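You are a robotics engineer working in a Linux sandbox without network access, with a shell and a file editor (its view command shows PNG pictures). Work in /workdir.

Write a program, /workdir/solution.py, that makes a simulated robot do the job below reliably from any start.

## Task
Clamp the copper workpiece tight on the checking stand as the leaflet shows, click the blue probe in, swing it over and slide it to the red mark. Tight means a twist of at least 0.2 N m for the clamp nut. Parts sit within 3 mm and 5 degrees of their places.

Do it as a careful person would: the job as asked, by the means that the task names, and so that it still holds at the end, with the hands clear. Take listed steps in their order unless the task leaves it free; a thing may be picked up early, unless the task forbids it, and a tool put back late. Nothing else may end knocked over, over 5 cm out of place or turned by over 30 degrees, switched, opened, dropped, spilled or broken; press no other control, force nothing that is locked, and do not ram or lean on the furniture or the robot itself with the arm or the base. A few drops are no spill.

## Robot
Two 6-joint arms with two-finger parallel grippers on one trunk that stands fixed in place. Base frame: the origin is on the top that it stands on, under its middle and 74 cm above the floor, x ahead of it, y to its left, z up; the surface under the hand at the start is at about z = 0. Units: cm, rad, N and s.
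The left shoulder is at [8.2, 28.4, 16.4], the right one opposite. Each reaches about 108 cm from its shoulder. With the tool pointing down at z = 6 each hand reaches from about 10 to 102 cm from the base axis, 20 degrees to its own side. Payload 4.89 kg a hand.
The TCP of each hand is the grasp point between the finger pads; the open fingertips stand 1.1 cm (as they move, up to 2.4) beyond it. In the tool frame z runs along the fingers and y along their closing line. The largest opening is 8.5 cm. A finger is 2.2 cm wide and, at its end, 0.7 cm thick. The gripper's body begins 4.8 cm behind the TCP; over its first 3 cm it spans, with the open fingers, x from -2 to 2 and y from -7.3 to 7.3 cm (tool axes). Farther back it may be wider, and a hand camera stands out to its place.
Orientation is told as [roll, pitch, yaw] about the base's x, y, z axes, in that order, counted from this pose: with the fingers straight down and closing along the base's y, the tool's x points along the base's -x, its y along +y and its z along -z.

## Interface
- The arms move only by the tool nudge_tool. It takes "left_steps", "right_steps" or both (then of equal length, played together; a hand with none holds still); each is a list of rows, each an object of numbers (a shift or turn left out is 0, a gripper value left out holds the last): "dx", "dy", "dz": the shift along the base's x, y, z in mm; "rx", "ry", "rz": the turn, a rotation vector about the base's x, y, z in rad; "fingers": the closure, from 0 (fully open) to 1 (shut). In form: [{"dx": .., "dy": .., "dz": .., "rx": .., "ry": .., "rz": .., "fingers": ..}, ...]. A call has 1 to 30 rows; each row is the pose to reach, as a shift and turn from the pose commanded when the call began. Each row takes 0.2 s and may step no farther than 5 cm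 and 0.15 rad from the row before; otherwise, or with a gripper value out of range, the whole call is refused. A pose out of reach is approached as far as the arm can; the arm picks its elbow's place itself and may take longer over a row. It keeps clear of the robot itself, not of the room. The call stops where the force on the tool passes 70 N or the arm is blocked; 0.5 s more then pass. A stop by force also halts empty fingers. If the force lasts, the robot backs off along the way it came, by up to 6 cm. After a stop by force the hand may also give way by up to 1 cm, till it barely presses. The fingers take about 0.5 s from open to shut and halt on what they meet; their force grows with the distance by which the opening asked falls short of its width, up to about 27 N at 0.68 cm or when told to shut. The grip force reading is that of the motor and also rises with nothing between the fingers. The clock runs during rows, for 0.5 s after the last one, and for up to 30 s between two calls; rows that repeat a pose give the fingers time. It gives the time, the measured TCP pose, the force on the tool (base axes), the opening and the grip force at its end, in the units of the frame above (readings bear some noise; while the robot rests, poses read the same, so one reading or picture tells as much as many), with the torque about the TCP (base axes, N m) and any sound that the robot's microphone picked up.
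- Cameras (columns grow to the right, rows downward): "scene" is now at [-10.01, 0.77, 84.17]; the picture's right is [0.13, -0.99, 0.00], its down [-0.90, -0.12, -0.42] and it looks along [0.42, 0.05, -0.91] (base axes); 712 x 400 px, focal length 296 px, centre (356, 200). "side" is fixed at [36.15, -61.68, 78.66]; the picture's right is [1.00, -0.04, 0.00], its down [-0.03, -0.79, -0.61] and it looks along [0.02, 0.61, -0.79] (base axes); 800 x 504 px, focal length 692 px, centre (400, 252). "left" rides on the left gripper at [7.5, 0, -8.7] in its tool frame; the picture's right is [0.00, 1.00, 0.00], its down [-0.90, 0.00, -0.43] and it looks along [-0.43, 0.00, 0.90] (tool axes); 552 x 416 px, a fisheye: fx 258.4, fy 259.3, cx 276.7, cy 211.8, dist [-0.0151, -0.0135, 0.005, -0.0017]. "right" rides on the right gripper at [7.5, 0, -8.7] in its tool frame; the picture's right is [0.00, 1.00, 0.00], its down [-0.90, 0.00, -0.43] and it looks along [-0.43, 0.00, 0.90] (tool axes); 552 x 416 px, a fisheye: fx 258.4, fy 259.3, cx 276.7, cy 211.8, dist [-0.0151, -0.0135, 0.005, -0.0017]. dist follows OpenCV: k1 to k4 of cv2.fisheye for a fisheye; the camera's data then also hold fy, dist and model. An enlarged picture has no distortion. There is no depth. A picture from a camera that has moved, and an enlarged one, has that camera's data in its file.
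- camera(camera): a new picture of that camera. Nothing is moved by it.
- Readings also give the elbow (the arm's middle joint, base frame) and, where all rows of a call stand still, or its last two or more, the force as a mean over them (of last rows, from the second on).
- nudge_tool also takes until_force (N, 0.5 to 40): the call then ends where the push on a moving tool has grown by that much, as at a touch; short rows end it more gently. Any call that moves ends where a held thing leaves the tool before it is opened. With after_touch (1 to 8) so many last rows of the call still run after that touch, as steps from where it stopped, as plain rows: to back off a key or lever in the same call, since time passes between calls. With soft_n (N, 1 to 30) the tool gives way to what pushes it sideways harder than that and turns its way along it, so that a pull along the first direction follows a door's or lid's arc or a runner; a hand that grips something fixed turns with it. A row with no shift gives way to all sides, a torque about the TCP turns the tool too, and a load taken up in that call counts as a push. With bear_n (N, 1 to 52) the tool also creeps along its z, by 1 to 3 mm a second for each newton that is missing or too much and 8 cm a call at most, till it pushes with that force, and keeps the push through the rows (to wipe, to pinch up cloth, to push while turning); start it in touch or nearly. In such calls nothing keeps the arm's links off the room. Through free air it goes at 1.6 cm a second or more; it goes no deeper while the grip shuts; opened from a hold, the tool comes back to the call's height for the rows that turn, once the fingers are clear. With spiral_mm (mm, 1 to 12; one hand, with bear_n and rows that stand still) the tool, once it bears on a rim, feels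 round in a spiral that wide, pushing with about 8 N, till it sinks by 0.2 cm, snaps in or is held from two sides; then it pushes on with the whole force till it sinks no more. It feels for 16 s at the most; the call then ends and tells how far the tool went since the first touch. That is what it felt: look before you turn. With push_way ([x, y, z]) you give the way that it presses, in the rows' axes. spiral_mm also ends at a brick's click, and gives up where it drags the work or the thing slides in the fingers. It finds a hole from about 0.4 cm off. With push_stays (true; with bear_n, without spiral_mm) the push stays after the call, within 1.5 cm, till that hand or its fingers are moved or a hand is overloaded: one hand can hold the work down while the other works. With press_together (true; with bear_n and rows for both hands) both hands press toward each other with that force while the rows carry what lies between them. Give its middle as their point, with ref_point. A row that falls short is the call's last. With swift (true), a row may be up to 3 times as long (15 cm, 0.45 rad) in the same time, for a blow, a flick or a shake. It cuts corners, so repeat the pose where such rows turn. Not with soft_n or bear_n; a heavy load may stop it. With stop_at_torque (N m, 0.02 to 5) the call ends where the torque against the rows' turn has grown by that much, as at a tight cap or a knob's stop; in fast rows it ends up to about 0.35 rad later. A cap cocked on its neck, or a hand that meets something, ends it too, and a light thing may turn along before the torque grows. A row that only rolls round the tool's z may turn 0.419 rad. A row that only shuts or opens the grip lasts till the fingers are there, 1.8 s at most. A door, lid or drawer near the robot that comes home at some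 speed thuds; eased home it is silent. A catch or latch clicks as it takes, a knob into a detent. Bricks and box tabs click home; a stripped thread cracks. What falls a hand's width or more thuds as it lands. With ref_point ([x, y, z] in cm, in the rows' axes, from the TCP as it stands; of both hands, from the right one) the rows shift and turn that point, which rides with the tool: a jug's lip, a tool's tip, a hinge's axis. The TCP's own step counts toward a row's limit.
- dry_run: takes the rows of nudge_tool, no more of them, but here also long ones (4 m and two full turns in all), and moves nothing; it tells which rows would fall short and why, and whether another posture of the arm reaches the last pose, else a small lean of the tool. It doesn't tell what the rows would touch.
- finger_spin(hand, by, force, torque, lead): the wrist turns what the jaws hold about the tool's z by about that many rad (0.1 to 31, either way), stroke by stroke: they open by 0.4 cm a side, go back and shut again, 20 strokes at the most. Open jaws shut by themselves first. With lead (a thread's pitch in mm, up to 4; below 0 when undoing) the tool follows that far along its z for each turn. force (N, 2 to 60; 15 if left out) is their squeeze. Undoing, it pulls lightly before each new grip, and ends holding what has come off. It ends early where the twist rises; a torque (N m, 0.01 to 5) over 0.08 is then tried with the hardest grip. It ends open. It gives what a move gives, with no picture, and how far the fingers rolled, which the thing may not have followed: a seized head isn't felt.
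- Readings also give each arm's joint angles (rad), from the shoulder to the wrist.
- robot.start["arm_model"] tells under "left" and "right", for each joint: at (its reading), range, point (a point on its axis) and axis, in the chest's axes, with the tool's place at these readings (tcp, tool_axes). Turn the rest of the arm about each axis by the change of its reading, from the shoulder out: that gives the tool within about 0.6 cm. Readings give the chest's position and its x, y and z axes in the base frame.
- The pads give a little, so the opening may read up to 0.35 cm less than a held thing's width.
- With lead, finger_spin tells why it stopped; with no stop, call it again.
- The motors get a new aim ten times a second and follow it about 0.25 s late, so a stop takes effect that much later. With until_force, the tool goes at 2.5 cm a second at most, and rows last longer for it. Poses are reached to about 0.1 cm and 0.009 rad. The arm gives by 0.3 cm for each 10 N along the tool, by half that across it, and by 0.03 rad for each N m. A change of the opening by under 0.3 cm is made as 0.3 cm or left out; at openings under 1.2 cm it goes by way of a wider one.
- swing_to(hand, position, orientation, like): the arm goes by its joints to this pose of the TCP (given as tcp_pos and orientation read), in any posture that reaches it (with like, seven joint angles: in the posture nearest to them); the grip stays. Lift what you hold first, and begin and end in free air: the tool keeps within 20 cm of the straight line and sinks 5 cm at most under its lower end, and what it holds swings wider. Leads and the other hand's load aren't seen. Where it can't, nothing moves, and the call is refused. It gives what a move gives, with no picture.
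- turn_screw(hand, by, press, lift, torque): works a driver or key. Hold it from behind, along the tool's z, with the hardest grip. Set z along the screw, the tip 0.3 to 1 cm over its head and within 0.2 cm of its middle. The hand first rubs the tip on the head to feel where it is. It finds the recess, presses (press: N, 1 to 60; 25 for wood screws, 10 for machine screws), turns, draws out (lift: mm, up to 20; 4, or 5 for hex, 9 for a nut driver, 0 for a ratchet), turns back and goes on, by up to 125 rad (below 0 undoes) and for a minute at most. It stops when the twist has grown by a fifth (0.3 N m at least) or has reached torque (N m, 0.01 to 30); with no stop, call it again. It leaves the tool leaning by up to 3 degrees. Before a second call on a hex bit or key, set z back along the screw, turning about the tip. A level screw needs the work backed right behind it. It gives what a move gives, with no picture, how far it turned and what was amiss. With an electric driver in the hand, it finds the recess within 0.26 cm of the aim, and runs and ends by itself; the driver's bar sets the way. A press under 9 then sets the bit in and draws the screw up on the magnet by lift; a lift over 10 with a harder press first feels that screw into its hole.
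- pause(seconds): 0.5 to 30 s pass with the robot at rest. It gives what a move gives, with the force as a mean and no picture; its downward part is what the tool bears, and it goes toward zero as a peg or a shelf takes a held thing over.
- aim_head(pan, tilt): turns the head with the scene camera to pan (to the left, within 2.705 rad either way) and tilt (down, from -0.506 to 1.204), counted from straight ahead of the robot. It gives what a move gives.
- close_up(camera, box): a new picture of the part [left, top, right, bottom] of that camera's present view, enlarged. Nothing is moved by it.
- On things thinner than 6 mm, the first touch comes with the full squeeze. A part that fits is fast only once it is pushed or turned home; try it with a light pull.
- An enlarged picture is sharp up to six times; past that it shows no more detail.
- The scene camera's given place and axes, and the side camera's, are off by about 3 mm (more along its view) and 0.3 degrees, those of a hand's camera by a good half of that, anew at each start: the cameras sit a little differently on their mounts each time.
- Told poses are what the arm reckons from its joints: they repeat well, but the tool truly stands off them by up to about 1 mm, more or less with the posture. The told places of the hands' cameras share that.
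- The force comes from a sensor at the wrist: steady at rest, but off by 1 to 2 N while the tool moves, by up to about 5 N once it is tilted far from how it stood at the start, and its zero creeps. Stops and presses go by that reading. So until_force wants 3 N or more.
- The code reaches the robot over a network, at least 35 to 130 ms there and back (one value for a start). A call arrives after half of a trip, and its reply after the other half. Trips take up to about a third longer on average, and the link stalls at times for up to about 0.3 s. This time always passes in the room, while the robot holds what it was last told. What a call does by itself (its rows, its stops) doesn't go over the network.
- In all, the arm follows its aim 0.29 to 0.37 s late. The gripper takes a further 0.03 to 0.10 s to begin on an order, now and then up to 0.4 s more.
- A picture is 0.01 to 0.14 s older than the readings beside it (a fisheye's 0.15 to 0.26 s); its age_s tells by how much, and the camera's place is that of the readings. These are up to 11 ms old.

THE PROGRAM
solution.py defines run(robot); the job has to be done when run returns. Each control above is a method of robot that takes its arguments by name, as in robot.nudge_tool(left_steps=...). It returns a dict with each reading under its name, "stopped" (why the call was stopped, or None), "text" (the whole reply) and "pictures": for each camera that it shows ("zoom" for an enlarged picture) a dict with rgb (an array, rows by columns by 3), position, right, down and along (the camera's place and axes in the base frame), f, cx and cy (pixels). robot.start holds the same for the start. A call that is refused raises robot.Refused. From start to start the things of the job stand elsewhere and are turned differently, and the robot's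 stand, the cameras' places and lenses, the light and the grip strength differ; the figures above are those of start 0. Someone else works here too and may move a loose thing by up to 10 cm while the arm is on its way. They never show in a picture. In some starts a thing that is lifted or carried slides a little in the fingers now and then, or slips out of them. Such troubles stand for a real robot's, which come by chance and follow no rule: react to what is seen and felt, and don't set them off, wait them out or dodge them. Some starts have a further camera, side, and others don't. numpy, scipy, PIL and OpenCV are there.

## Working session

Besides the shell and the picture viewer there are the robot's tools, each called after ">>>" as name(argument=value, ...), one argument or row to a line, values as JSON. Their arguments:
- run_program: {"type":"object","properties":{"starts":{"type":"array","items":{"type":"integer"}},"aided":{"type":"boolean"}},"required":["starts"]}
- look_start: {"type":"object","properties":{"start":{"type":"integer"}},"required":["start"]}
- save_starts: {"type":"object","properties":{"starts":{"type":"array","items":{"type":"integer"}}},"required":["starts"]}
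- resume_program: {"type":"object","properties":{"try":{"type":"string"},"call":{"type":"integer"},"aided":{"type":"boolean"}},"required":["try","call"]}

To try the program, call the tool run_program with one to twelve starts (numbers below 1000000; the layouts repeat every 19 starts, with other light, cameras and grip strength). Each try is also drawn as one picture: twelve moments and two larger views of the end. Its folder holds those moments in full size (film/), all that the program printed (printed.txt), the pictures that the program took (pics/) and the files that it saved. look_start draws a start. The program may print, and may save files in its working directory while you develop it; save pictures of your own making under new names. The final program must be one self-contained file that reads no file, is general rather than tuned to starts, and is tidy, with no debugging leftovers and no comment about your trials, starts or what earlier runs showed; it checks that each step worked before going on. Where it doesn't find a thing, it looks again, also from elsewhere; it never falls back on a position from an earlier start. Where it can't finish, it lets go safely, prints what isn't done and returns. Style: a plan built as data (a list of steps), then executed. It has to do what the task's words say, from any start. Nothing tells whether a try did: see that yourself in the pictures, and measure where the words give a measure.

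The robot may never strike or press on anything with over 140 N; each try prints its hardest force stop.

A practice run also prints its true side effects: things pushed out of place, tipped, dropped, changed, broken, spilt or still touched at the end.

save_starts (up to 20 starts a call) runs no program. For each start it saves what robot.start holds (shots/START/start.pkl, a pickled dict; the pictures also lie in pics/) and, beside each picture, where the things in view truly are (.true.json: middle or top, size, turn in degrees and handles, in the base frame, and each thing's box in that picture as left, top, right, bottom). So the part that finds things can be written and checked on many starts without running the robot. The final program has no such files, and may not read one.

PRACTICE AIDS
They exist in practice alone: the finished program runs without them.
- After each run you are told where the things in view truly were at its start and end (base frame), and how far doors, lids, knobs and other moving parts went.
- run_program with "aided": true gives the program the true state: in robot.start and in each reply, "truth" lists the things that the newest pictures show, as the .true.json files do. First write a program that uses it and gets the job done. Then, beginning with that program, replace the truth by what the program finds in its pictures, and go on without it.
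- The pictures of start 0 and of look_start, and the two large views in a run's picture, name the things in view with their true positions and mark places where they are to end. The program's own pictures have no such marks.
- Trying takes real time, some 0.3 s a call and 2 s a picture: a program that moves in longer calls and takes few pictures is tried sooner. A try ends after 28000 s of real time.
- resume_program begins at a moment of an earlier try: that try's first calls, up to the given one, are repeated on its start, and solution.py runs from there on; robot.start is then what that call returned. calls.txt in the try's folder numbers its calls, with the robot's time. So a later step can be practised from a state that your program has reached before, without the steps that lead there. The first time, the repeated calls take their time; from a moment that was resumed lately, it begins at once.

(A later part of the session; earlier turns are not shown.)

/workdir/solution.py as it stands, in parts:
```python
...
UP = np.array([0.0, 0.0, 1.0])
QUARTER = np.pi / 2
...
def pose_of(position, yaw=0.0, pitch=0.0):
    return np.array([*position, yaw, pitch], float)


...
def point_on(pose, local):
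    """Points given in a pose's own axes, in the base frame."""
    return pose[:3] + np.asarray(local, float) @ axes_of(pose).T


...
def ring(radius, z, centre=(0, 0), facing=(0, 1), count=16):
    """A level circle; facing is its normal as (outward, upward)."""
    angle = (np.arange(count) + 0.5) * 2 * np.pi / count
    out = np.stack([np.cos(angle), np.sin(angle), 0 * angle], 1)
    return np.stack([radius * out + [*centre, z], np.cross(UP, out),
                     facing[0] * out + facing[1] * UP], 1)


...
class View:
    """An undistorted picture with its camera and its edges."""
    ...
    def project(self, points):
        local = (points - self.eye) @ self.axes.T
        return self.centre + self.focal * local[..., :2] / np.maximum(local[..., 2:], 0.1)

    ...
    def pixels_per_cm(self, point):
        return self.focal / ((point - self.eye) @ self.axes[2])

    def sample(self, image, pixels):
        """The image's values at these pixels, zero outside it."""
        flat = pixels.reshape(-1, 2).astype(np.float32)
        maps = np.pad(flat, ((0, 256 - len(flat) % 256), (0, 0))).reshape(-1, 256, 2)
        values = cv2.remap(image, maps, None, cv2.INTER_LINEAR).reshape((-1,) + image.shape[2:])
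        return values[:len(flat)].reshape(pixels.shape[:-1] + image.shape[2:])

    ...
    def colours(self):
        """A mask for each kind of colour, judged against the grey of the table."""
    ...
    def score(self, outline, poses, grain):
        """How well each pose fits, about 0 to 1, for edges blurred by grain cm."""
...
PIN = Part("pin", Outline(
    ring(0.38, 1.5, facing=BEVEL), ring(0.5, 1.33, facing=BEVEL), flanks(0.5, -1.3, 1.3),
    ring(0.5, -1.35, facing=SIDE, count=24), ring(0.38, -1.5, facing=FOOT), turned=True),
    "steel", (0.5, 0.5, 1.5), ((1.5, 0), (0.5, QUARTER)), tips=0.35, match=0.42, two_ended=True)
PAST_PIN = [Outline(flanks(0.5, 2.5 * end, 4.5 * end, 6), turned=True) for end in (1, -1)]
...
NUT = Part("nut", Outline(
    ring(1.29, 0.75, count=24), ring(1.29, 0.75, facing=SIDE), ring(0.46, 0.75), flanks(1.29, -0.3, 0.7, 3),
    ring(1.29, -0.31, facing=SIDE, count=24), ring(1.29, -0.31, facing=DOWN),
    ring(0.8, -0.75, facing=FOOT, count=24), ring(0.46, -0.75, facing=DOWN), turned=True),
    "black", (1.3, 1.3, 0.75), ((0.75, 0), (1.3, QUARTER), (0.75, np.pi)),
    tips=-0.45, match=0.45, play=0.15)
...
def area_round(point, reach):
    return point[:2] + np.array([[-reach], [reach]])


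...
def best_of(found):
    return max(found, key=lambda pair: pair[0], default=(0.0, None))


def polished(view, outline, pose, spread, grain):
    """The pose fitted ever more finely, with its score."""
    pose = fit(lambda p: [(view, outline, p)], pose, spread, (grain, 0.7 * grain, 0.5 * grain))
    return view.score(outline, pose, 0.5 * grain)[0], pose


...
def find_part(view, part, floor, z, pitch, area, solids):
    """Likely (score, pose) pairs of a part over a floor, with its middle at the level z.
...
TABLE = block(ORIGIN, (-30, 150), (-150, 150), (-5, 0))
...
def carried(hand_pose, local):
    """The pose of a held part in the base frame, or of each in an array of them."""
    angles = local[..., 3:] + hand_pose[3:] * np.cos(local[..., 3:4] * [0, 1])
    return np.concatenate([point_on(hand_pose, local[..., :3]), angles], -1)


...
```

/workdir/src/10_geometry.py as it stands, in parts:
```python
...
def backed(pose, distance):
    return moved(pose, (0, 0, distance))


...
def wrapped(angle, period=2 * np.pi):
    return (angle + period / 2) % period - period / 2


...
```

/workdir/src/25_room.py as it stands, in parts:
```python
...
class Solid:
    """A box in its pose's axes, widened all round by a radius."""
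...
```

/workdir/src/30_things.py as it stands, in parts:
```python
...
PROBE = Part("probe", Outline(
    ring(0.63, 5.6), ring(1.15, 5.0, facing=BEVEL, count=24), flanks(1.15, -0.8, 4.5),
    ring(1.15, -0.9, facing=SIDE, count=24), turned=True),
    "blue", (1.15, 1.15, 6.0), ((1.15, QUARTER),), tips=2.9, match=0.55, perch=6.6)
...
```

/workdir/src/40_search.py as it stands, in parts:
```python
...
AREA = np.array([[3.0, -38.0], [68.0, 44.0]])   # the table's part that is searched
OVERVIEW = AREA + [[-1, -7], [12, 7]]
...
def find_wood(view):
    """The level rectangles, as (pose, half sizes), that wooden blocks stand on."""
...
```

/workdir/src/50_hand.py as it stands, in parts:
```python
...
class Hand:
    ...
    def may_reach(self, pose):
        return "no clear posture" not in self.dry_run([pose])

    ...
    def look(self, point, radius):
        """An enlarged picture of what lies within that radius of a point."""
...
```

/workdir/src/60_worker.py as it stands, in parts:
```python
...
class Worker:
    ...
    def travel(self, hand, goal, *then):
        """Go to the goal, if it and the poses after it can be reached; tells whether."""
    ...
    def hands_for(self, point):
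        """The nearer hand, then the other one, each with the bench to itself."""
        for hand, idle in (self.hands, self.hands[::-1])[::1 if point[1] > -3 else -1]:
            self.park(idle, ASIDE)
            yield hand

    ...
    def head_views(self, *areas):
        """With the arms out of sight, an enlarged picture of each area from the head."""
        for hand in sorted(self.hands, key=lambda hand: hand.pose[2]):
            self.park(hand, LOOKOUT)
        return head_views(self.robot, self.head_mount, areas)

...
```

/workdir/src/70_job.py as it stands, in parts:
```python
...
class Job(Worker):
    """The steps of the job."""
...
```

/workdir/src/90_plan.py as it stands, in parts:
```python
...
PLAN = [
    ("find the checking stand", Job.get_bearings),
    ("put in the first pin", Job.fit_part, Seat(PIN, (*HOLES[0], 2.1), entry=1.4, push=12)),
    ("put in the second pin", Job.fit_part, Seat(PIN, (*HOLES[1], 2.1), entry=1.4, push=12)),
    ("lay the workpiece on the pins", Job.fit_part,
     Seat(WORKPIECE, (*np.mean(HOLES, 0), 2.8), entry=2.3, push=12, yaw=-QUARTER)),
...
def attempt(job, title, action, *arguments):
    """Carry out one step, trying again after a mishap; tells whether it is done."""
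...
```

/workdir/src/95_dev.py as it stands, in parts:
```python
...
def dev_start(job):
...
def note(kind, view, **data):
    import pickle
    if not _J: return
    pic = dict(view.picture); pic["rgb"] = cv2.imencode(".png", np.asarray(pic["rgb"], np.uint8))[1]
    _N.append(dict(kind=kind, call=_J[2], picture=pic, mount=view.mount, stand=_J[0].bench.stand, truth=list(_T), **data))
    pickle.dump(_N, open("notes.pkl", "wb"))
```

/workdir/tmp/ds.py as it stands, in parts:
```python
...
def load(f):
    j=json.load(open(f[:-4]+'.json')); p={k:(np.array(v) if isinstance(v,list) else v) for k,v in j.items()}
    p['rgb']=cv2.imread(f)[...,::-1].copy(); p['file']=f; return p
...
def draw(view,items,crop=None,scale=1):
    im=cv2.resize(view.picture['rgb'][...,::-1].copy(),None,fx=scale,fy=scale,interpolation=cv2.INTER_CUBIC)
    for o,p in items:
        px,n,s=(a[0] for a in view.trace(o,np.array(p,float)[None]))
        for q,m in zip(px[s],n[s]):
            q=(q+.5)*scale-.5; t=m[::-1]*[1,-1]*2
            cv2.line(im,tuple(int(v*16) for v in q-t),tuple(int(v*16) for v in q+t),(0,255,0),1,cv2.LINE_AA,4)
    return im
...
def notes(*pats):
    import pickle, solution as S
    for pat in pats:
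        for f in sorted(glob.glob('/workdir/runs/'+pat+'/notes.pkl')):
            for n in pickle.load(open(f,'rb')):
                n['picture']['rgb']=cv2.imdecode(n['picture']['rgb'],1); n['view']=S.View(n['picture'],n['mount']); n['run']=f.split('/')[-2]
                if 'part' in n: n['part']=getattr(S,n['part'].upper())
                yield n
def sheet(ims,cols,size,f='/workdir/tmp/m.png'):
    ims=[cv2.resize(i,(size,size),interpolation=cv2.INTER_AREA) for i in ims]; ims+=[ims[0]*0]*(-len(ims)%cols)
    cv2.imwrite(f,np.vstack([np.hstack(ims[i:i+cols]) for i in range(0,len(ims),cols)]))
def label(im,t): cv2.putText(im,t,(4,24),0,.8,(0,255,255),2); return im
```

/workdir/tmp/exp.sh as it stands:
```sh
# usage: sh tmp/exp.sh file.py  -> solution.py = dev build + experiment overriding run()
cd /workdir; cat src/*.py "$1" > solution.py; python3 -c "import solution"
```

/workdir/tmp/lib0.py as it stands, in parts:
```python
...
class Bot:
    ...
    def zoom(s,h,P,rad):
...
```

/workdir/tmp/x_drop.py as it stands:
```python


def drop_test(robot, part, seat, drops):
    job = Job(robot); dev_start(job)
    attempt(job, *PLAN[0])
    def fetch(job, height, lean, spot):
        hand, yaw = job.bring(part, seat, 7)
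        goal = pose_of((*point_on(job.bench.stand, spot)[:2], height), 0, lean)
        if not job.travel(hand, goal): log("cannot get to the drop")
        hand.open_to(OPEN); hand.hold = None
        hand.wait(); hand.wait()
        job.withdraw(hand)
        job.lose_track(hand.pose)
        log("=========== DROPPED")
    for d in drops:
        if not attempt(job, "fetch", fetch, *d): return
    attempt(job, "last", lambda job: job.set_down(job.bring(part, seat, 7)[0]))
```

```bash
cd /workdir; cut -c1-250 runs/037_start40/printed.txt | grep -v "no approach" | head -90
```

```text
[26 35] gauge right [41.18 -4.88  0.   -0.    0.  ] [ 0.04 -0.    0.14] [ 0.87  0.03 -1.33] [0.9  0.82 0.9  0.9 ]
[46 64] gauge left [41.17 -4.75  0.    0.    0.  ] [ 0.05 -0.16 -0.02] [-0.35  3.2   1.19] [0.84 0.85 0.83 0.8 ]
[46 64] bearings [41.17 -4.75  0.    0.    0.  ] [ 48.19 -12.46   0.     0.03   0.  ] 80.18
Done: find the checking stand.
[61 77] survey workpiece [(0.74, [18.3, 14.4, 0.8, -0.4, 0.0])] probe [(0.89, [27.1, -23.0, 6.6, 0.0, 0.0])] nut [(0.95, [47.9, 20.7, 0.8, 0.0, 0.0])] washer [(0.92, [44.4, 10.7, 2.1, 0.0, 0.0])] pin [(0.67, [20.1, -3.1, 1.5, 0.0, 0.0]), (0.62, [29.3
[67 93] approach left [47.94 20.65  2.68  0.    0.  ] room 0.68 cost 0.68 try 0
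[69 94] examine nut 0.89 [48.03 20.68  0.75  0.    0.  ] [0.09 0.03 0.   0.   0.  ] [([48.1, 20.5, 0.8], -152.0, 0)]
[77 107] gripped [47.98 20.7   2.67  0.    0.  ] [-0.05  0.02 -0.01  0.    0.  ] 2.61 [ 0.6 -0.8 -0.2] [25.1, 0.0]
[80 110] hold nut [ 0.06 -0.   -1.92  0.   -0.  ] firm 0.57 [ 0.03  0.13 -0.01  0.    0.  ] slid 0.72 [ 0.05  0.13 -0.07  0.    0.05] 2.61
[83 116] approach left [32.83 -3.67  6.93  0.   -0.  ] room 1.69 cost 0.06 try 0
[85 117] hold nut [ 0.08  0.   -1.93  0.    0.  ] firm 0.62 [-0.01  0.12 -0.02  0.    0.  ] slid 0.36 [-1.18  0.    1.21  0.   -0.1 ] 2.61
[92 128] =========== DROPPED
Done: fetch.
[107 139] survey workpiece [(0.73, [18.4, 14.4, 0.8, -0.4, 0.0])] probe [(0.89, [27.1, -23.0, 6.6, 0.0, 0.0])] nut [(0.97, [17.8, -4.0, 0.8, 0.0, 0.0])] washer [(0.93, [44.4, 10.7, 2.1, 0.0, 0.0])] pin [(0.61, [29.3, -16.6, 1.5, 0.0, 0.0])]
[113 169] approach right [32.9  -4.81 22.    0.    0.  ] room 13.53 cost 0.04 try 0
[115 170] look round [27.65 -4.81  0.  ] [(0.97, [17.8, -4.0, 0.8, 0.0, 0.0])]
[119 176] approach right [17.76 -3.97  2.68  0.    0.  ] room 0.68 cost 0.77 try 0
[121 177] examine nut 0.96 [17.82 -3.98  0.75  0.    0.  ] [ 0.07 -0.02  0.    0.    0.  ] [([17.9, -4.1, 0.8], -23.0, 0)]
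[129 190] gripped [17.81 -3.96  2.66 -0.    0.  ] [-0.01  0.02 -0.02 -0.    0.  ] 2.61 [0.2 0.  0.2] [0.0, 24.9]
[132 193] hold nut [ 0.02 -0.   -1.91  0.   -0.  ] firm 0.51 [-0.02  0.08 -0.03  0.    0.  ] slid 0.4 [ 0.    0.07 -0.01  0.   -0.52] 2.61
[135 198] approach right [32.93 -3.77  6.94 -0.   -0.  ] room 1.6 cost 0.04 try 0
[137 199] hold nut [-0.    0.   -1.94  0.    0.  ] firm 0.61 [ 0.04  0.07 -0.02  0.    0.  ] slid 0.42 [ 0.03  0.07  0.04  0.   -0.51] 2.61
[143 208] =========== DROPPED
Done: fetch.
[157 218] survey workpiece [(0.73, [18.4, 14.4, 0.8, -0.4, 0.0])] probe [(0.9, [27.1, -23.0, 6.6, 0.0, 0.0])] nut [(0.81, [11.1, -4.1, 0.8, 0.0, 0.0])] washer [(0.93, [44.4, 10.7, 2.1, 0.0, 0.0])] pin [(0.61, [29.3, -16.6, 1.5, 0.0, 0.0])]
[163 252] approach right [32.26 -4.74 22.    0.    0.  ] room 13.88 cost 0.04 try 0
[165 253] look round [27.01 -4.74  0.  ] [(0.81, [11.1, -4.1, 0.8, 0.0, 0.0]), (0.45, [37.2, -12.1, 2.8, 0.0, 3.1])]
[170 262] approach right [11.06 -4.14  2.68  2.6   0.  ] room 0.68 cost 1.02 try 0
[172 263] examine nut 0.93 [11.17 -4.13  0.75  0.    3.14] [0.11 0.01 0.   0.   3.14] [([11.2, -4.3, 0.8], -164.0, 180)]
[175 271] approach right [12.09 -3.18  2.54  0.8   0.8 ] room 0.58 cost 0.95 try 0
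[177 272] examine nut 0.94 [11.16 -4.26  0.75  0.    3.14] [-0.01 -0.13  0.    0.    0.  ] [([11.2, -4.3, 0.8], -164.0, 180)]
[185 286] gripped [12.06 -3.33  2.51  0.79  0.81] [-0.02 -0.01 -0.03 -0.01  0.01] 2.57 [-1.2 -0.3  0.6] [0.0, 24.7]
[188 289] hold nut [ 0.37 -0.   -2.15  0.    2.34] firm 0.64 [-0.02  0.04 -0.02  0.   -0.  ] slid 0.82 [ 0.29  0.05 -0.38  0.   -0.04] 2.57
[205 298] approach right [16.69 -3.62  2.93  1.97 -0.76] room 0.92 cost 0.67 try 4
[207 299] hold nut [ 0.35  0.   -2.18  0.    2.33] firm 0.55 [ 0.07  0.02 -0.01  0.   -0.  ] slid 0.5 [ 0.34  0.02 -0.44  0.    0.19] 2.57
[213 306] touch [ 0.03 -0.03 -0.03 -0.   -0.01] [-0.4 -0.3  1. ] True
[214 309] press [ 0.03 -0.03 -0.04  0.   -0.01] [-0.7 -0.4  4.2] False
[215 310] set down [16.03 -2.02  1.28  1.97  1.57] [0.4 0.  0.1]
[225 327] approach left [15.46 -0.69  2.72 -1.17 -0.4 ] room 0.34 cost 2.3 try 0
[227 328] examine nut 0.77 [16.16 -1.89  1.3   1.98  1.57] [0.13 0.14 0.   0.   0.  ] [([16.1, -2.1, 1.3], -157.0, 90)]
[235 342] gripped [15.59 -0.57  2.72 -1.17 -0.4 ] [ 0.   -0.01  0.   -0.    0.  ] 2.57 [0.6 0.5 1.1] [25.3, 0.1]
[238 345] hold nut [ 0.77  0.   -1.87  3.14  1.17] firm 0.66 [ 0.04  0.07 -0.01  0.   -0.  ] slid 0.69 [ 0.17  0.09 -0.17  0.   -0.01] 2.57
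[244 354] approach left [17.29  0.59  2.53  0.43  1.17] room 0.97 cost 0.46 try 2
[246 355] hold nut [ 0.81  0.   -1.88  3.14  1.17] firm 0.57 [-0.05  0.09 -0.03  0.    0.  ] slid 0.69 [ 0.07  0.09 -0.15  0.    0.04] 2.57
[252 362] touch [-0.   -0.04  0.17  0.   -0.  ] [ 1.  -0.7  0.5] True
[253 365] press [ 0.01 -0.03  0.17  0.    0.  ] [ 0.3 -0.5  5.3] False
[254 365] set down [15.95 -0.02  1.    3.57 -0.  ] [ 1.6 -0.9 -3.1]
[259 373] approach left [15.95 -0.02  2.68 -1.    0.  ] room 0.68 cost 0.78 try 0
[261 374] examine nut 0.93 [16.    0.06  0.75  0.    0.  ] [ 0.04  0.08  0.   -3.57  0.  ] [([15.9, -0.1, 0.8], -127.0, 0)]
[269 388] gripped [16.05  0.03  2.72 -0.99 -0.  ] [ 0.05 -0.03  0.04  0.01 -0.  ] 2.61 [ 0.5 -1.1 -0.5] [25.1, 0.1]
[272 391] hold nut [-0.05 -0.   -1.97  0.    0.  ] firm 0.53 [ 0.    0.11 -0.02  0.    0.  ] slid 0.41 [-1.06 -0.01  1.18  0.   -0.15] 2.61
[275 395] approach left [32.94 -3.7   6.99 -1.   -0.  ] room 1.72 cost 0.01 try 0
[277 396] hold nut [-0.05  0.   -1.99  0.    0.  ] firm 0.64 [ 0.04  0.09 -0.02  0.    0.  ] slid 0.56 [ 0.06  0.09 -0.04  0.    0.03] 2.61
[281 405] HEARD nudge_tool ['heard: thud']
[284 408] =========== DROPPED
Done: fetch.
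[299 419] survey workpiece [(0.74, [18.3, 14.4, 0.8, -0.4, 0.0])] probe [(0.89, [27.1, -23.0, 6.6, 0.0, 0.0])] nut [(0.87, [23.9, -5.2, 0.8, 0.0, 0.0])] washer [(0.93, [44.4, 10.7, 2.1, 0.0, 0.0])] pin [(0.62, [29.3, -16.6, 1.5, 0.0, 0.0])]
[305 454] approach right [33.19 -4.87 22.    0.    0.  ] room 13.38 cost 0.04 try 0
[307 455] look round [27.94 -4.87  0.  ] [(0.87, [23.9, -5.2, 0.8, 0.0, 0.0])]
[311 461] approach right [23.93 -5.23  2.68  0.    0.  ] room 0.68 cost 0.74 try 0
[313 462] examine nut 0.91 [24.07 -5.25  0.75  0.    3.14] [ 0.14 -0.02  0.    0.    3.14] [([24.1, -5.4, 0.8], -133.0, 180)]
[316 467] approach right [25.39 -5.25  2.54  0.    0.8 ] room 0.58 cost 0.88 try 0
[318 468] examine nut 0.75 [24.35 -5.33  0.75  0.    3.14] [ 0.27 -0.08  0.    0.    0.  ] [([24.1, -5.4, 0.8], -133.0, 180)]
[326 482] gripped [25.63 -5.34  2.56 -0.01  0.79] [-0.03 -0.01  0.02 -0.01 -0.01] 2.61 [-0.2 -0.4  0.7] [0.0, 24.9]
[329 485] hold nut [ 0.39  0.   -2.18  0.    2.35] firm 0.36 [-0.03  0.01 -0.01  0.   -0.  ] slid 0.59 [-0.42  0.04 -0.09  0.    0.49] 2.61
[339 493] approach right [18.37 -6.75  2.91  0.43 -0.78] room 0.91 cost 0.49 try 3
[341 494] hold nut [ 0.36  0.   -2.19  0.    2.35] firm 0.49 [-0.18  0.06 -0.04  0.    0.  ] slid 0.69 [ 0.2   0.08 -0.63  0.    0.07] 2.61
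[347 502] touch [ 0.02 -0.01  0.02 -0.   -0.  ] [-0.2  0.   1. ] True
[348 504] press [-0.03 -0.03  0.02  0.01  0.  ] [ 0.2 -0.3  4. ] False
[349 505] set down [19.96 -6.01  1.33  0.44  1.57] [1.3 0.5 0.1]
[354 512] approach right [21.65 -5.22  2.54  0.44  0.8 ] room 0.58 cost 0.85 try 0
[356 513] examine nut 0.85 [19.93 -5.96  1.3   0.44  1.57] [-0.03  0.06  0.   -0.    0.  ] [([20.0, -6.0, 1.3], -65.0, 90)]
[362 524] gripped [22.23 -4.81  3.33  0.44  0.8 ] [0.61 0.36 0.79 0.   0.  ] 3.8 [-1.6  0.   1.9] [0.0, 0.2]
Setback while trying to fetch: the fingers did not get round the nut.
[381 540] survey workpiece [(0.73, [18.4, 14.4, 0.8, -0.4, 0.0])] probe [(0.89, [27.1, -23.0, 6.6, 0.0, 0.0])] nut [(0.53, [20.2, -5.7, 0.8, 0.0, 3.1])] washer [(0.92, [44.4, 10.7, 2.1, 0.0, 0.0])] pin [(0.62, [29.3, -16.6, 1.5, 0.0, 0.0])]
[387 579] approach right [25.18 -5.96 22.    0.    0.  ] room 13.77 cost 0.06 try 0
[389 580] look round [19.93 -5.96  0.  ] [(0.53, [20.2, -5.7, 0.8, 0.0, 3.1])]
[394 586] approach right [21.53 -5.96  2.54 -0.2   0.8 ] room 0.58 cost 0.93 try 1
[396 587] examine nut 0.79 [19.92 -5.88  1.3   0.45  1.57] [-0.32 -0.18  0.55  0.45 -1.57] [([20.0, -6.0, 1.3], -65.0, 90)]
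[399 592] approach right [21.59 -5.07  2.54  0.45  0.8 ] room 0.58 cost 6.95 try 0
[401 593] examine nut 0.83 [19.93 -5.95  1.3   0.43  1.57] [ 0.01 -0.07  0.   -0.02  0.  ] [([20.0, -6.0, 1.3], -65.0, 90)]
[407 604] gripped [22.33 -4.85  3.3   0.44  0.8 ] [0.71 0.31 0.76 0.   0.  ] 3.99 [-1.8 -0.1  2. ] [0.0, 0.0]
Setback while trying to fetch: the fingers did not get round the nut.
[426 620] survey workpiece [(0.73, [18.4, 14.4, 0.8, -0.4, 0.0])] probe [(0.9, [27.1, -23.0, 6.6, 0.0, 0.0])] nut [(0.53, [20.3, -5.7, 0.8, 0.0, 3.1])] washer [(0.93, [44.4, 10.7, 2.1, 0.0, 0.0])] pin [(0.62, [29.3, -16.6, 1.5, 0.0, 0.0])]
[432 655] approach right [25.18 -5.95 22.    0.    0.  ] room 13.77 cost 0.06 try 0
[434 656] look round [19.93 -5.95  0.  ] [(0.53, [20.3, -5.7, 0.8, 0.0, 3.1])]
[439 663] approach right [21.59 -5.97  2.54 -0.2   0.8 ] room 0.58 cost 0.93 try 1
[441 664] examine nut 0.79 [19.94 -5.89  1.3   0.45  1.57] [-0.36 -0.18  0.55  0.45 -1.57] [([20.0, -6.0, 1.3], -65.0, 90)]
[444 669] approach right [21.61 -5.07  2.54  0.45  0.8 ] room 0.58 cost 12.95 try 0
[446 670] examine nut 0.84 [19.93 -5.94  1.3   0.44  1.57] [-0.   -0.05  0.   -0.02  0.  ] [([20.0, -6.0, 1.3], -65.0, 90)]
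```

View /workdir/runs/037_start40/film.png

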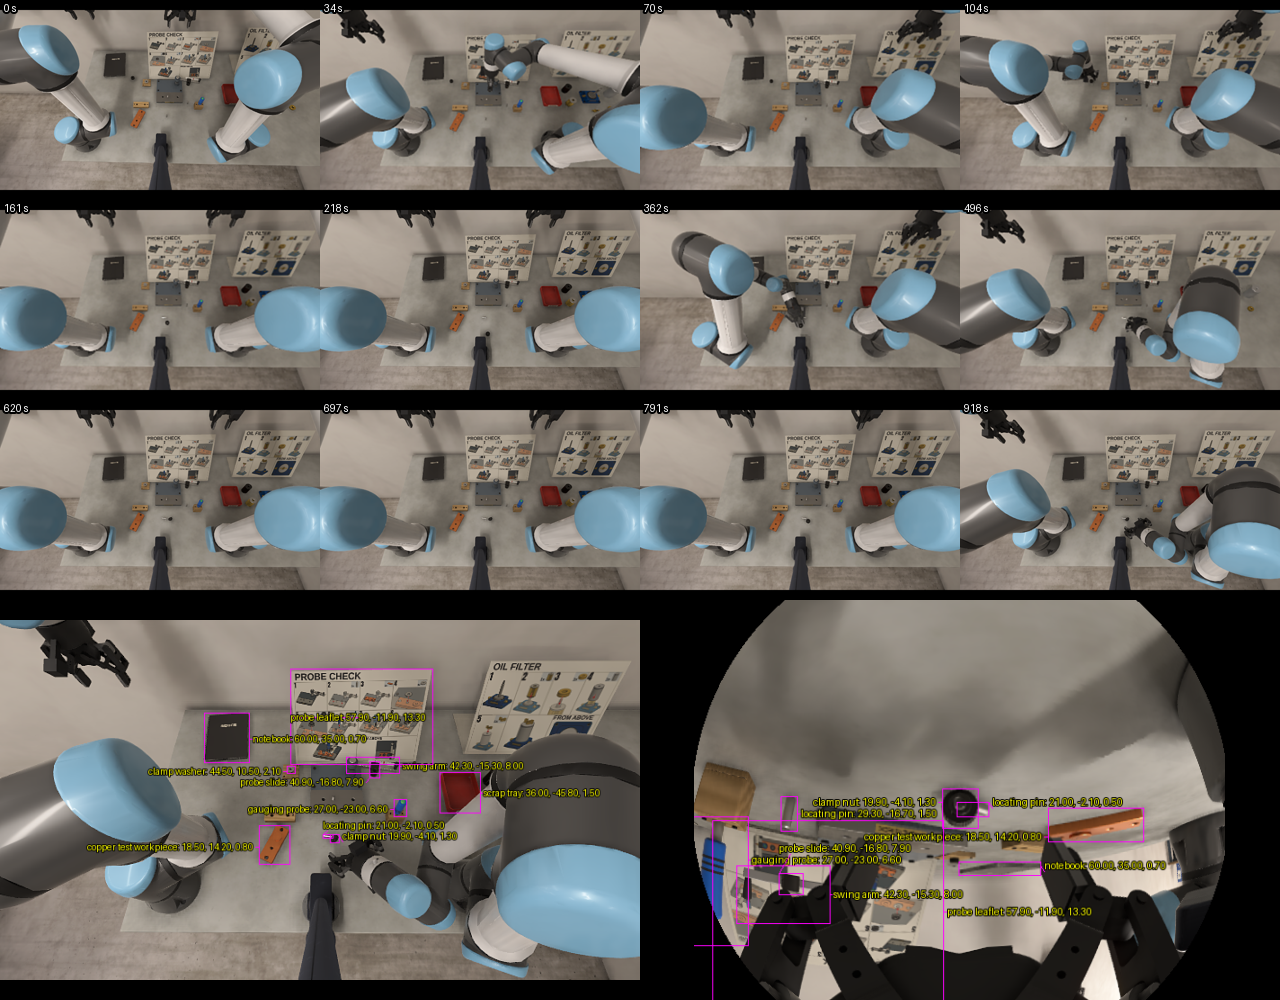

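```bash
cd /workdir; cut -c1-250 runs/037_start40/printed.txt | grep -v "no approach" | sed -n 91,112p; ls runs/037_start40/pics | head -40 | tr '\n' ' '; sed -n 100,112p runs/037_start40/calls.txt
```

```text
[452 681] gripped [22.27 -4.88  3.28  0.43  0.8 ] [ 0.65  0.27  0.74 -0.    0.  ] 3.96 [-1.7 -0.1  1.4] [0.0, 0.4]
Setback while trying to fetch: the fingers did not get round the nut.
[471 697] survey workpiece [(0.74, [18.4, 14.4, 0.8, -0.4, 0.0])] probe [(0.9, [27.1, -23.0, 6.6, 0.0, 0.0])] nut [(0.52, [20.3, -5.7, 0.8, 0.0, 3.1])] washer [(0.93, [44.4, 10.7, 2.1, 0.0, 0.0])] pin [(0.64, [29.3, -16.6, 1.5, 0.0, 0.0])]
[477 736] approach right [25.18 -5.94 22.    0.    0.  ] room 13.77 cost 0.06 try 0
[479 738] look round [19.93 -5.94  0.  ] [(0.54, [20.0, -5.9, 1.3, 0.4, 1.6])]
[483 743] approach right [19.98 -5.87  2.48  0.45  0.  ] room 0.48 cost 13.16 try 0
[485 744] examine nut 0.59 [20.36 -5.72  1.3  -2.7   1.57] [ 0.38  0.15  0.   -3.15  0.  ] [([20.0, -6.0, 1.3], -65.0, 90)]
[488 749] approach right [18.9  -6.41  2.7   0.44 -0.55] room 0.59 cost 0.86 try 0
[490 750] examine nut 0.65 [20.37 -5.7   1.3  -2.69  1.57] [0.01 0.01 0.   0.01 0.  ] [([20.0, -6.0, 1.3], -65.0, 90)]
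[498 765] gripped [18.93 -6.36  2.68  0.45 -0.55] [ 0.01  0.05 -0.02 -0.   -0.  ] 2.61 [0.5 0.9 0.2] [0.1, 24.4]
[501 768] hold nut [ 0.63 -0.   -2.01  3.14  1.02] firm 0.5 [ 0.03  0.04 -0.02  0.    0.  ] slid 0.54 [ 0.46  0.06 -0.92  0.   -0.31] 2.61
[509 776] STOP nudge_tool stopped in row 9 (right hand): the held thing left the tool; the commanded pose is now the measured one
Setback while trying to fetch: the right hand was stopped on its way: stopped in row 9 (right hand): the held thing left the tool; the commanded pose is now the measured one.
[527 791] survey workpiece [(0.73, [18.4, 14.4, 0.8, -0.4, 0.0])] probe [(0.9, [27.1, -23.0, 6.6, 0.0, 0.0])] nut [(0.92, [18.9, -4.5, 0.8, 0.0, 0.0])] washer [(0.92, [44.4, 10.7, 2.1, 0.0, 0.0])] pin [(0.63, [29.3, -16.6, 1.5, 0.0, 0.0])]
[533 828] approach right [24.32 -6.89 22.    0.    0.  ] room 13.17 cost 0.06 try 0
[535 828] look round [19.07 -6.89  0.  ] [(0.92, [18.9, -4.5, 0.8, 0.0, 0.0])]
[539 834] approach right [18.87 -4.5   2.68  0.    0.  ] room 0.68 cost 0.76 try 0
[541 835] examine nut 0.93 [19.   -4.52  0.75  0.    3.14] [ 0.13 -0.02  0.    0.    3.14] [([19.1, -4.6, 0.8], -176.0, 180)]
[544 840] approach right [20.29 -4.25  2.54  0.2   0.8 ] room 0.58 cost 0.9 try 0
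[546 841] examine nut 0.86 [18.91 -4.57  0.75  0.    3.14] [-0.09 -0.05  0.    0.    0.  ] [([19.1, -4.6, 0.8], -176.0, 180)]
[554 855] gripped [20.17 -4.32  2.53  0.2   0.8 ] [-0.03 -0.02 -0.01  0.   -0.  ] 2.61 [-1.3 -0.1  0.5] [0.0, 24.9]
[557 858] hold nut [ 0.38  0.   -2.16  0.    2.34] firm 0.77 [ 0.01  0.04 -0.02  0.   -0.  ] slid 0.51 [-0.14  0.02  0.1   0.    0.49] 2.61
000_left.json 000_left.png 000_right.json 000_right.png 000_scene.json 000_scene.png 000_side.json 000_side.png 008_scene.json 008_scene.png 009_zoom.json 009_zoom.png 016_zoom.json 016_zoom.png 021_zoom.json 021_zoom.png 026_zoom.json 026_zoom.png 031_zoom.json 031_zoom.png 041_zoom.json 041_zoom.png 046_zoom.json 046_zoom.png 051_zoom.json 051_zoom.png 056_zoom.json 056_zoom.png 066_scene.json 066_scene.png 067_zoom.json 067_zoom.png 068_zoom.json 068_zoom.png 069_zoom.json 069_zoom.png 070_zoom.json 070_zoom.png 071_zoom.json 071_zoom.png 100 138.9 s camera
101 139.0 s close_up
102 139.1 s close_up
103 139.1 s close_up
104 139.2 s close_up
105 139.3 s close_up
106 139.3 s close_up
107 139.4 s close_up
108 160.6 s dry_run
109 163.7 s nudge_tool
110 164.6 s nudge_tool
111 164.7 s dry_run
112 164.8 s dry_run
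```

```bash
cd /workdir; cat > tmp/t1.py <<'E'
import sys; sys.path[:0]=['.','tmp']
from ds import *
from solution import *
ims=[]
for n in notes('037*'):
    if n['call'] in (115,318,356,389,479,485,490,501):
        v=n['view']
        it=[(NUT.outline,n['pose'])] if n['kind']=='examine' else [(NUT.outline,carried(n['hand'],n['local']))] if n['kind']=='hold' else []
        ims.append(label(draw(v,it),'%d %s'%(n['call'],n['kind'])))
        if n['kind']=='round':
            c=np.array([21,-2.1]); print(n['call'],[(round(s,2),p) for s,p in find_part(v,PIN,TABLE,.5,QUARTER,area_round(c,3),[])][:2])
        if n['kind']=='examine':
            print(n['call'],*[[(round(s,2),p) for s,p in sorted(find_part(v,NUT,TABLE,z,pi,area_round(n['pose'],3),[]),key=lambda q:-q[0])][:2] for z,pi in NUT.rests],sep='\n   ')
sheet(ims,4,440)
fs=sorted(glob.glob('runs/037_start40/pics/*zoom.png'))
print([f[-12:-9] for f in fs][:40])
E
python tmp/t1.py
```

```text
115 [(np.float64(0.35), array([18.75, -4.17,  0.5 ,  1.4 ,  1.57])), (np.float64(0.39), array([21.81, -2.28,  0.5 ,  1.38,  1.57]))]
318
   [(np.float64(0.68), array([24.11, -5.28,  0.75,  0.  ,  0.  ])), (np.float64(0.52), array([24.94, -5.48,  0.75,  0.  ,  0.  ]))]
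   [(np.float64(0.32), array([24.98, -4.94,  1.3 , -1.87,  1.57])), (np.float64(0.26), array([24.13, -5.31,  1.3 , -0.09,  1.57]))]
   [(np.float64(0.96), array([23.98, -5.28,  0.75,  0.  ,  3.14])), (np.float64(0.43), array([24.76, -5.5 ,  0.75,  0.  ,  3.14]))]
356
   [(np.float64(0.43), array([20.11, -5.87,  0.75,  0.  ,  0.  ])), (np.float64(0.31), array([20.48, -5.7 ,  0.75,  0.  ,  0.  ]))]
   [(np.float64(0.85), array([19.93, -5.96,  1.3 ,  0.44,  1.57])), (np.float64(0.23), array([21.45, -5.91,  1.3 , -2.63,  1.57]))]
   [(np.float64(0.43), array([19.86, -6.05,  0.75,  0.  ,  3.14])), (np.float64(0.35), array([19.58, -5.55,  0.75,  0.  ,  3.14]))]
389 [(np.float64(0.31), array([21.19, -2.13,  0.5 ,  1.38,  1.57])), (np.float64(0.18), array([20.24, -2.78,  0.5 ,  2.71,  1.57]))]
479 [(np.float64(0.39), array([21.2 , -2.11,  0.5 ,  1.38,  1.57])), (np.float64(0.14), array([19.2 , -3.31,  0.5 ,  2.02,  1.57]))]
485
   [(np.float64(0.4), array([20.13, -5.83,  0.75,  0.  ,  0.  ])), (np.float64(0.29), array([20.51, -5.65,  0.75,  0.  ,  0.  ]))]
   [(np.float64(0.59), array([20.36, -5.72,  1.3 , -2.71,  1.57])), (np.float64(0.31), array([19.68, -5.5 ,  1.3 , -1.  ,  1.57]))]
   [(np.float64(0.42), array([21.05, -6.4 ,  0.75,  0.  ,  3.14])), (np.float64(0.39), array([19.69, -6.09,  0.75,  0.  ,  3.14]))]
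490
   [(np.float64(0.41), array([19.9 , -5.92,  0.75,  0.  ,  0.  ])), (np.float64(0.32), array([19.67, -6.04,  0.75,  0.  ,  0.  ]))]
   [(np.float64(0.65), array([20.37, -5.71,  1.3 , -2.69,  1.57])), (np.float64(0.53), array([19.98, -5.9 ,  1.3 ,  0.47,  1.57]))]
   [(np.float64(0.34), array([19.65, -6.18,  0.75,  0.  ,  3.14])), (np.float64(0.33), array([20.66, -5.59,  0.75,  0.  ,  3.14]))]
['009', '016', '021', '026', '031', '041', '046', '051', '056', '067', '068', '069', '070', '071', '072', '073', '083', '097', '103', '121', '122', '123', '124', '125', '126', '127', '137', '143', '156', '161', '177', '178', '179', '180', '181', '182', '183', '192', '200', '205']
```

View /workdir/tmp/m.png

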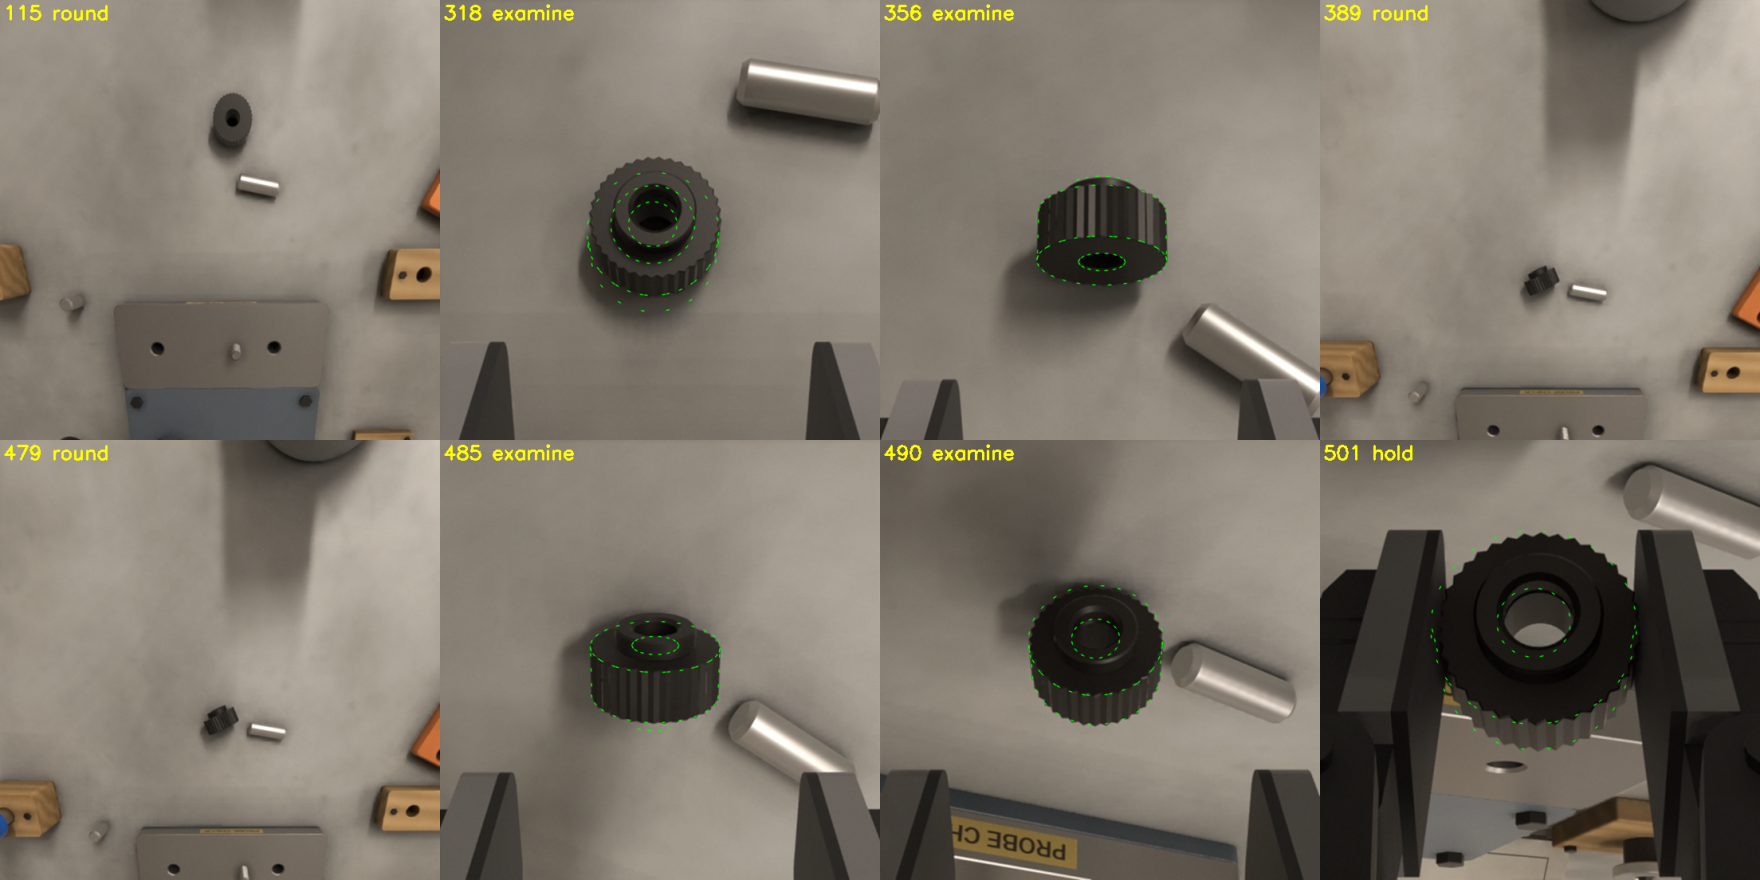

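```bash
cd /workdir; cat > tmp/t1.py <<'E'
import sys; sys.path[:0]=['.','tmp']
from ds import *
from solution import *
import solution as S
ims=[]
def show(v,c,tag,true=None):
    s,pose=best_of(find_part(v,PIN,TABLE,.5,QUARTER,area_round(c,1.5),[]))
    if pose is None: print(tag,'no seeds'); pose=true; s=0
    for p in (pose,polished(v,PIN.outline,true,[.15,.15,0,.1,0],.08)[1]):
        core = v.project(point_on(p, np.outer((0, 1.5), UP))); rim = v.project(p[:3] + ring(1.9, 0)[:, 0])
        print(tag,round(s,2),p,'raw',v.score(PIN.outline,p,.04),'past',[v.score(e,p,.08)[0].round(2) for e in PAST_PIN],'core',v.sample(v.colours['steel'],core),'black',v.sample(v.colours['black'],rim).mean().round(2),'ppc',v.pixels_per_cm(p[:3]).round(1))
    k=int(np.ceil(90/v.pixels_per_cm(p[:3]))); im=draw(v,[(PIN.outline,p)],scale=k); x,y=(v.project(p[:3])*k).astype(int); r=int(2.5*k*v.pixels_per_cm(p[:3]))
    ims.append(label(np.pad(im,((r,r),(r,r),(0,0)))[y:y+2*r,x:x+2*r].copy(),tag))
T=pose_of((21.1,-2.1,.5),1.38,QUARTER)
for n in notes('037*'):
    if n['call'] in (115,389,479,485): show(n['view'],T,str(n['call']),T)
for k in (122,123,178,179):
    v=View(load('runs/037_start40/pics/%d_zoom.png'%k)); show(v,T,str(k),T)
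sheet(ims,4,440)
E
python tmp/t1.py
```

```text
115 0.39 [21.59 -2.11  0.5  -1.75  1.57] raw [0.48] past [np.float64(0.02), np.float64(-0.03)] core [1. 1.] black 0.0 ppc 17.3
115 0.39 [20.85 -2.03  0.5   1.38  1.57] raw [0.32] past [np.float64(-0.03), np.float64(0.19)] core [1. 1.] black 0.0 ppc 17.5
389 0.24 [21.27 -2.3   0.5   1.26  1.57] raw [0.33] past [np.float64(-0.0), np.float64(-0.01)] core [1. 1.] black 0.0 ppc 15.4
389 0.24 [21.19 -2.12  0.5   1.39  1.57] raw [0.4] past [np.float64(-0.02), np.float64(-0.09)] core [1. 1.] black 0.0 ppc 15.5
479 0.39 [21.2  -2.11  0.5   1.38  1.57] raw [0.48] past [np.float64(-0.02), np.float64(-0.14)] core [1. 1.] black 0.0 ppc 15.4
479 0.39 [21.2  -2.1   0.5   1.39  1.57] raw [0.48] past [np.float64(-0.02), np.float64(-0.14)] core [1. 1.] black 0.0 ppc 15.4
485 0.27 [21.17 -2.09  0.5   1.34  1.57] raw [0.37] past [np.float64(0.0), np.float64(-0.03)] core [1. 1.] black 0.06 ppc 56.6
485 0.27 [21.16 -2.09  0.5   1.35  1.57] raw [0.37] past [np.float64(0.0), np.float64(-0.05)] core [1. 1.] black 0.06 ppc 56.6
122 0.24 [20.43 -2.88  0.5   2.07  1.57] raw [0.35] past [np.float64(-0.06), np.float64(-0.08)] core [1. 1.] black 0.06 ppc 14.1
122 0.24 [21.01 -2.    0.5   1.32  1.57] raw [0.04] past [np.float64(0.01), np.float64(0.17)] core [1. 1.] black 0.0 ppc 14.1
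123 no seeds
123 0 [21.1  -2.1   0.5   1.38  1.57] raw [0.] past [np.float64(0.03), np.float64(0.0)] core [0. 0.] black 0.0 ppc 14.1
123 0 [21.1  -2.1   0.5   1.38  1.57] raw [0.] past [np.float64(0.03), np.float64(0.0)] core [0. 0.] black 0.0 ppc 14.1
178 0.23 [21.38 -2.53  0.5  -1.77  1.57] raw [0.33] past [np.float64(-0.04), np.float64(0.03)] core [1. 1.] black 0.0 ppc 14.1
178 0.23 [20.94 -2.06  0.5   1.18  1.57] raw [0.1] past [np.float64(0.04), np.float64(-0.12)] core [1. 1.] black 0.0 ppc 14.1
179 no seeds
179 0 [21.1  -2.1   0.5   1.38  1.57] raw [0.] past [np.float64(-0.01), np.float64(0.0)] core [0. 0.] black 0.0 ppc 14.1
179 0 [21.1  -2.1   0.5   1.38  1.57] raw [0.] past [np.float64(-0.01), np.float64(0.0)] core [0. 0.] black 0.0 ppc 14.1
```

View /workdir/tmp/m.png

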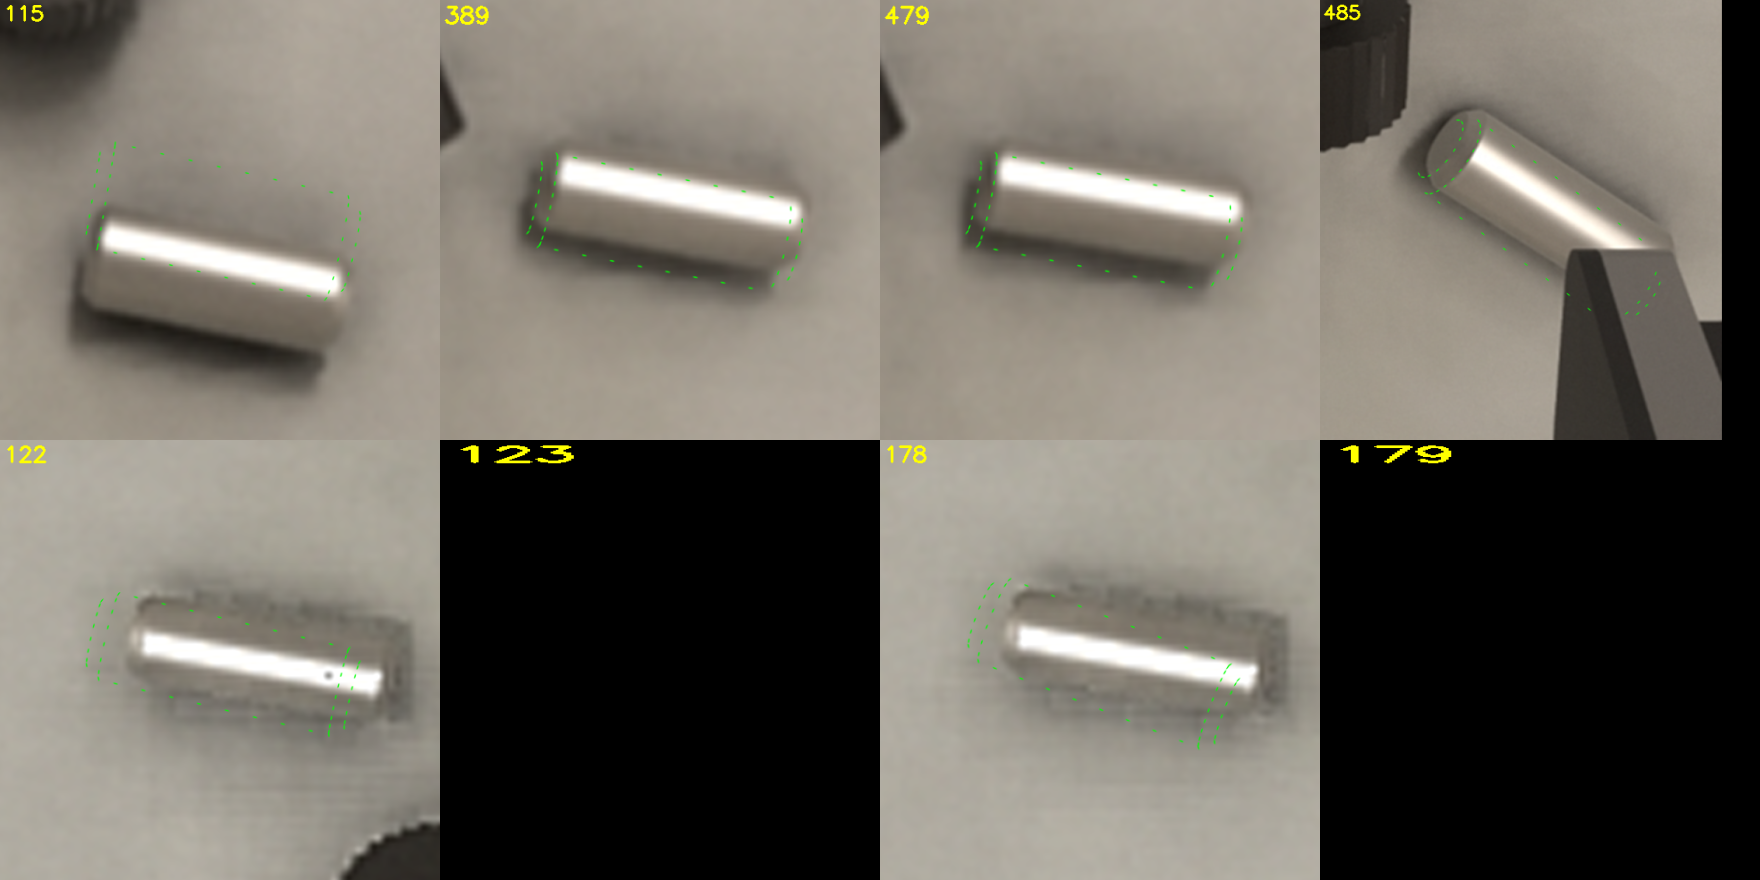

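```bash
cd /workdir
cat > tmp/x1.py <<'E'


def run(robot):
    job = Job(robot); dev_start(job)
    attempt(job, *PLAN[0])
    b = job.bench
    xs, ys = np.linspace(*AREA[:, 0], 4), np.linspace(*AREA[:, 1], 3)
    tiles = [np.array([[xs[i] - 2, ys[j] - 2], [xs[i + 1] + 3, ys[j + 1] + 2]]) for i in range(3) for j in range(2)]
    over, *views = job.head_views(OVERVIEW, *tiles)
    T = list(over.picture.get("truth", [])) or robot.start["truth"]
    for v in views: note("tile", v, leaflet=b.leaflet, swing=b.swing, all=T)
    note("over", over, leaflet=b.leaflet, swing=b.swing, all=T)
    b.wood = [Solid(pose, (*half, 1.6)) for pose, half in find_wood(over)]
    pr = [t for t in T if t["name"] == "gauging probe"][0]
    b.loose[PROBE] = [(1, pose_of(pr["centre"]))]
    pin = [t for t in T if "pin" in t["name"] and t["centre"][2] < 1][0]
    pose = pose_of(pin["centre"], np.radians(pin["yaw"]) + QUARTER, QUARTER)
    hand = next(job.hands_for(pose))
    for yaw, lean, d in ((0, 0, 20), (1.2, 0, 20), (pose[3], 0, 9), (pose[3], 0.8, 9), (pose[3], -0.45, 9), (pose[3] + np.pi, 0.8, 9), (pose[3] + np.pi, -0.45, 9)):
        goal = backed(pose_of(pose[:3], wrapped(yaw), lean), d)
        if hand.may_reach(goal) and job.travel(hand, goal):
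            note("data", hand.look(pose[:3], 14 if d > 10 else 4.5), all=T, hand=hand.pose)
E
sh tmp/exp.sh tmp/x1.py
```

```text
(no output)
```

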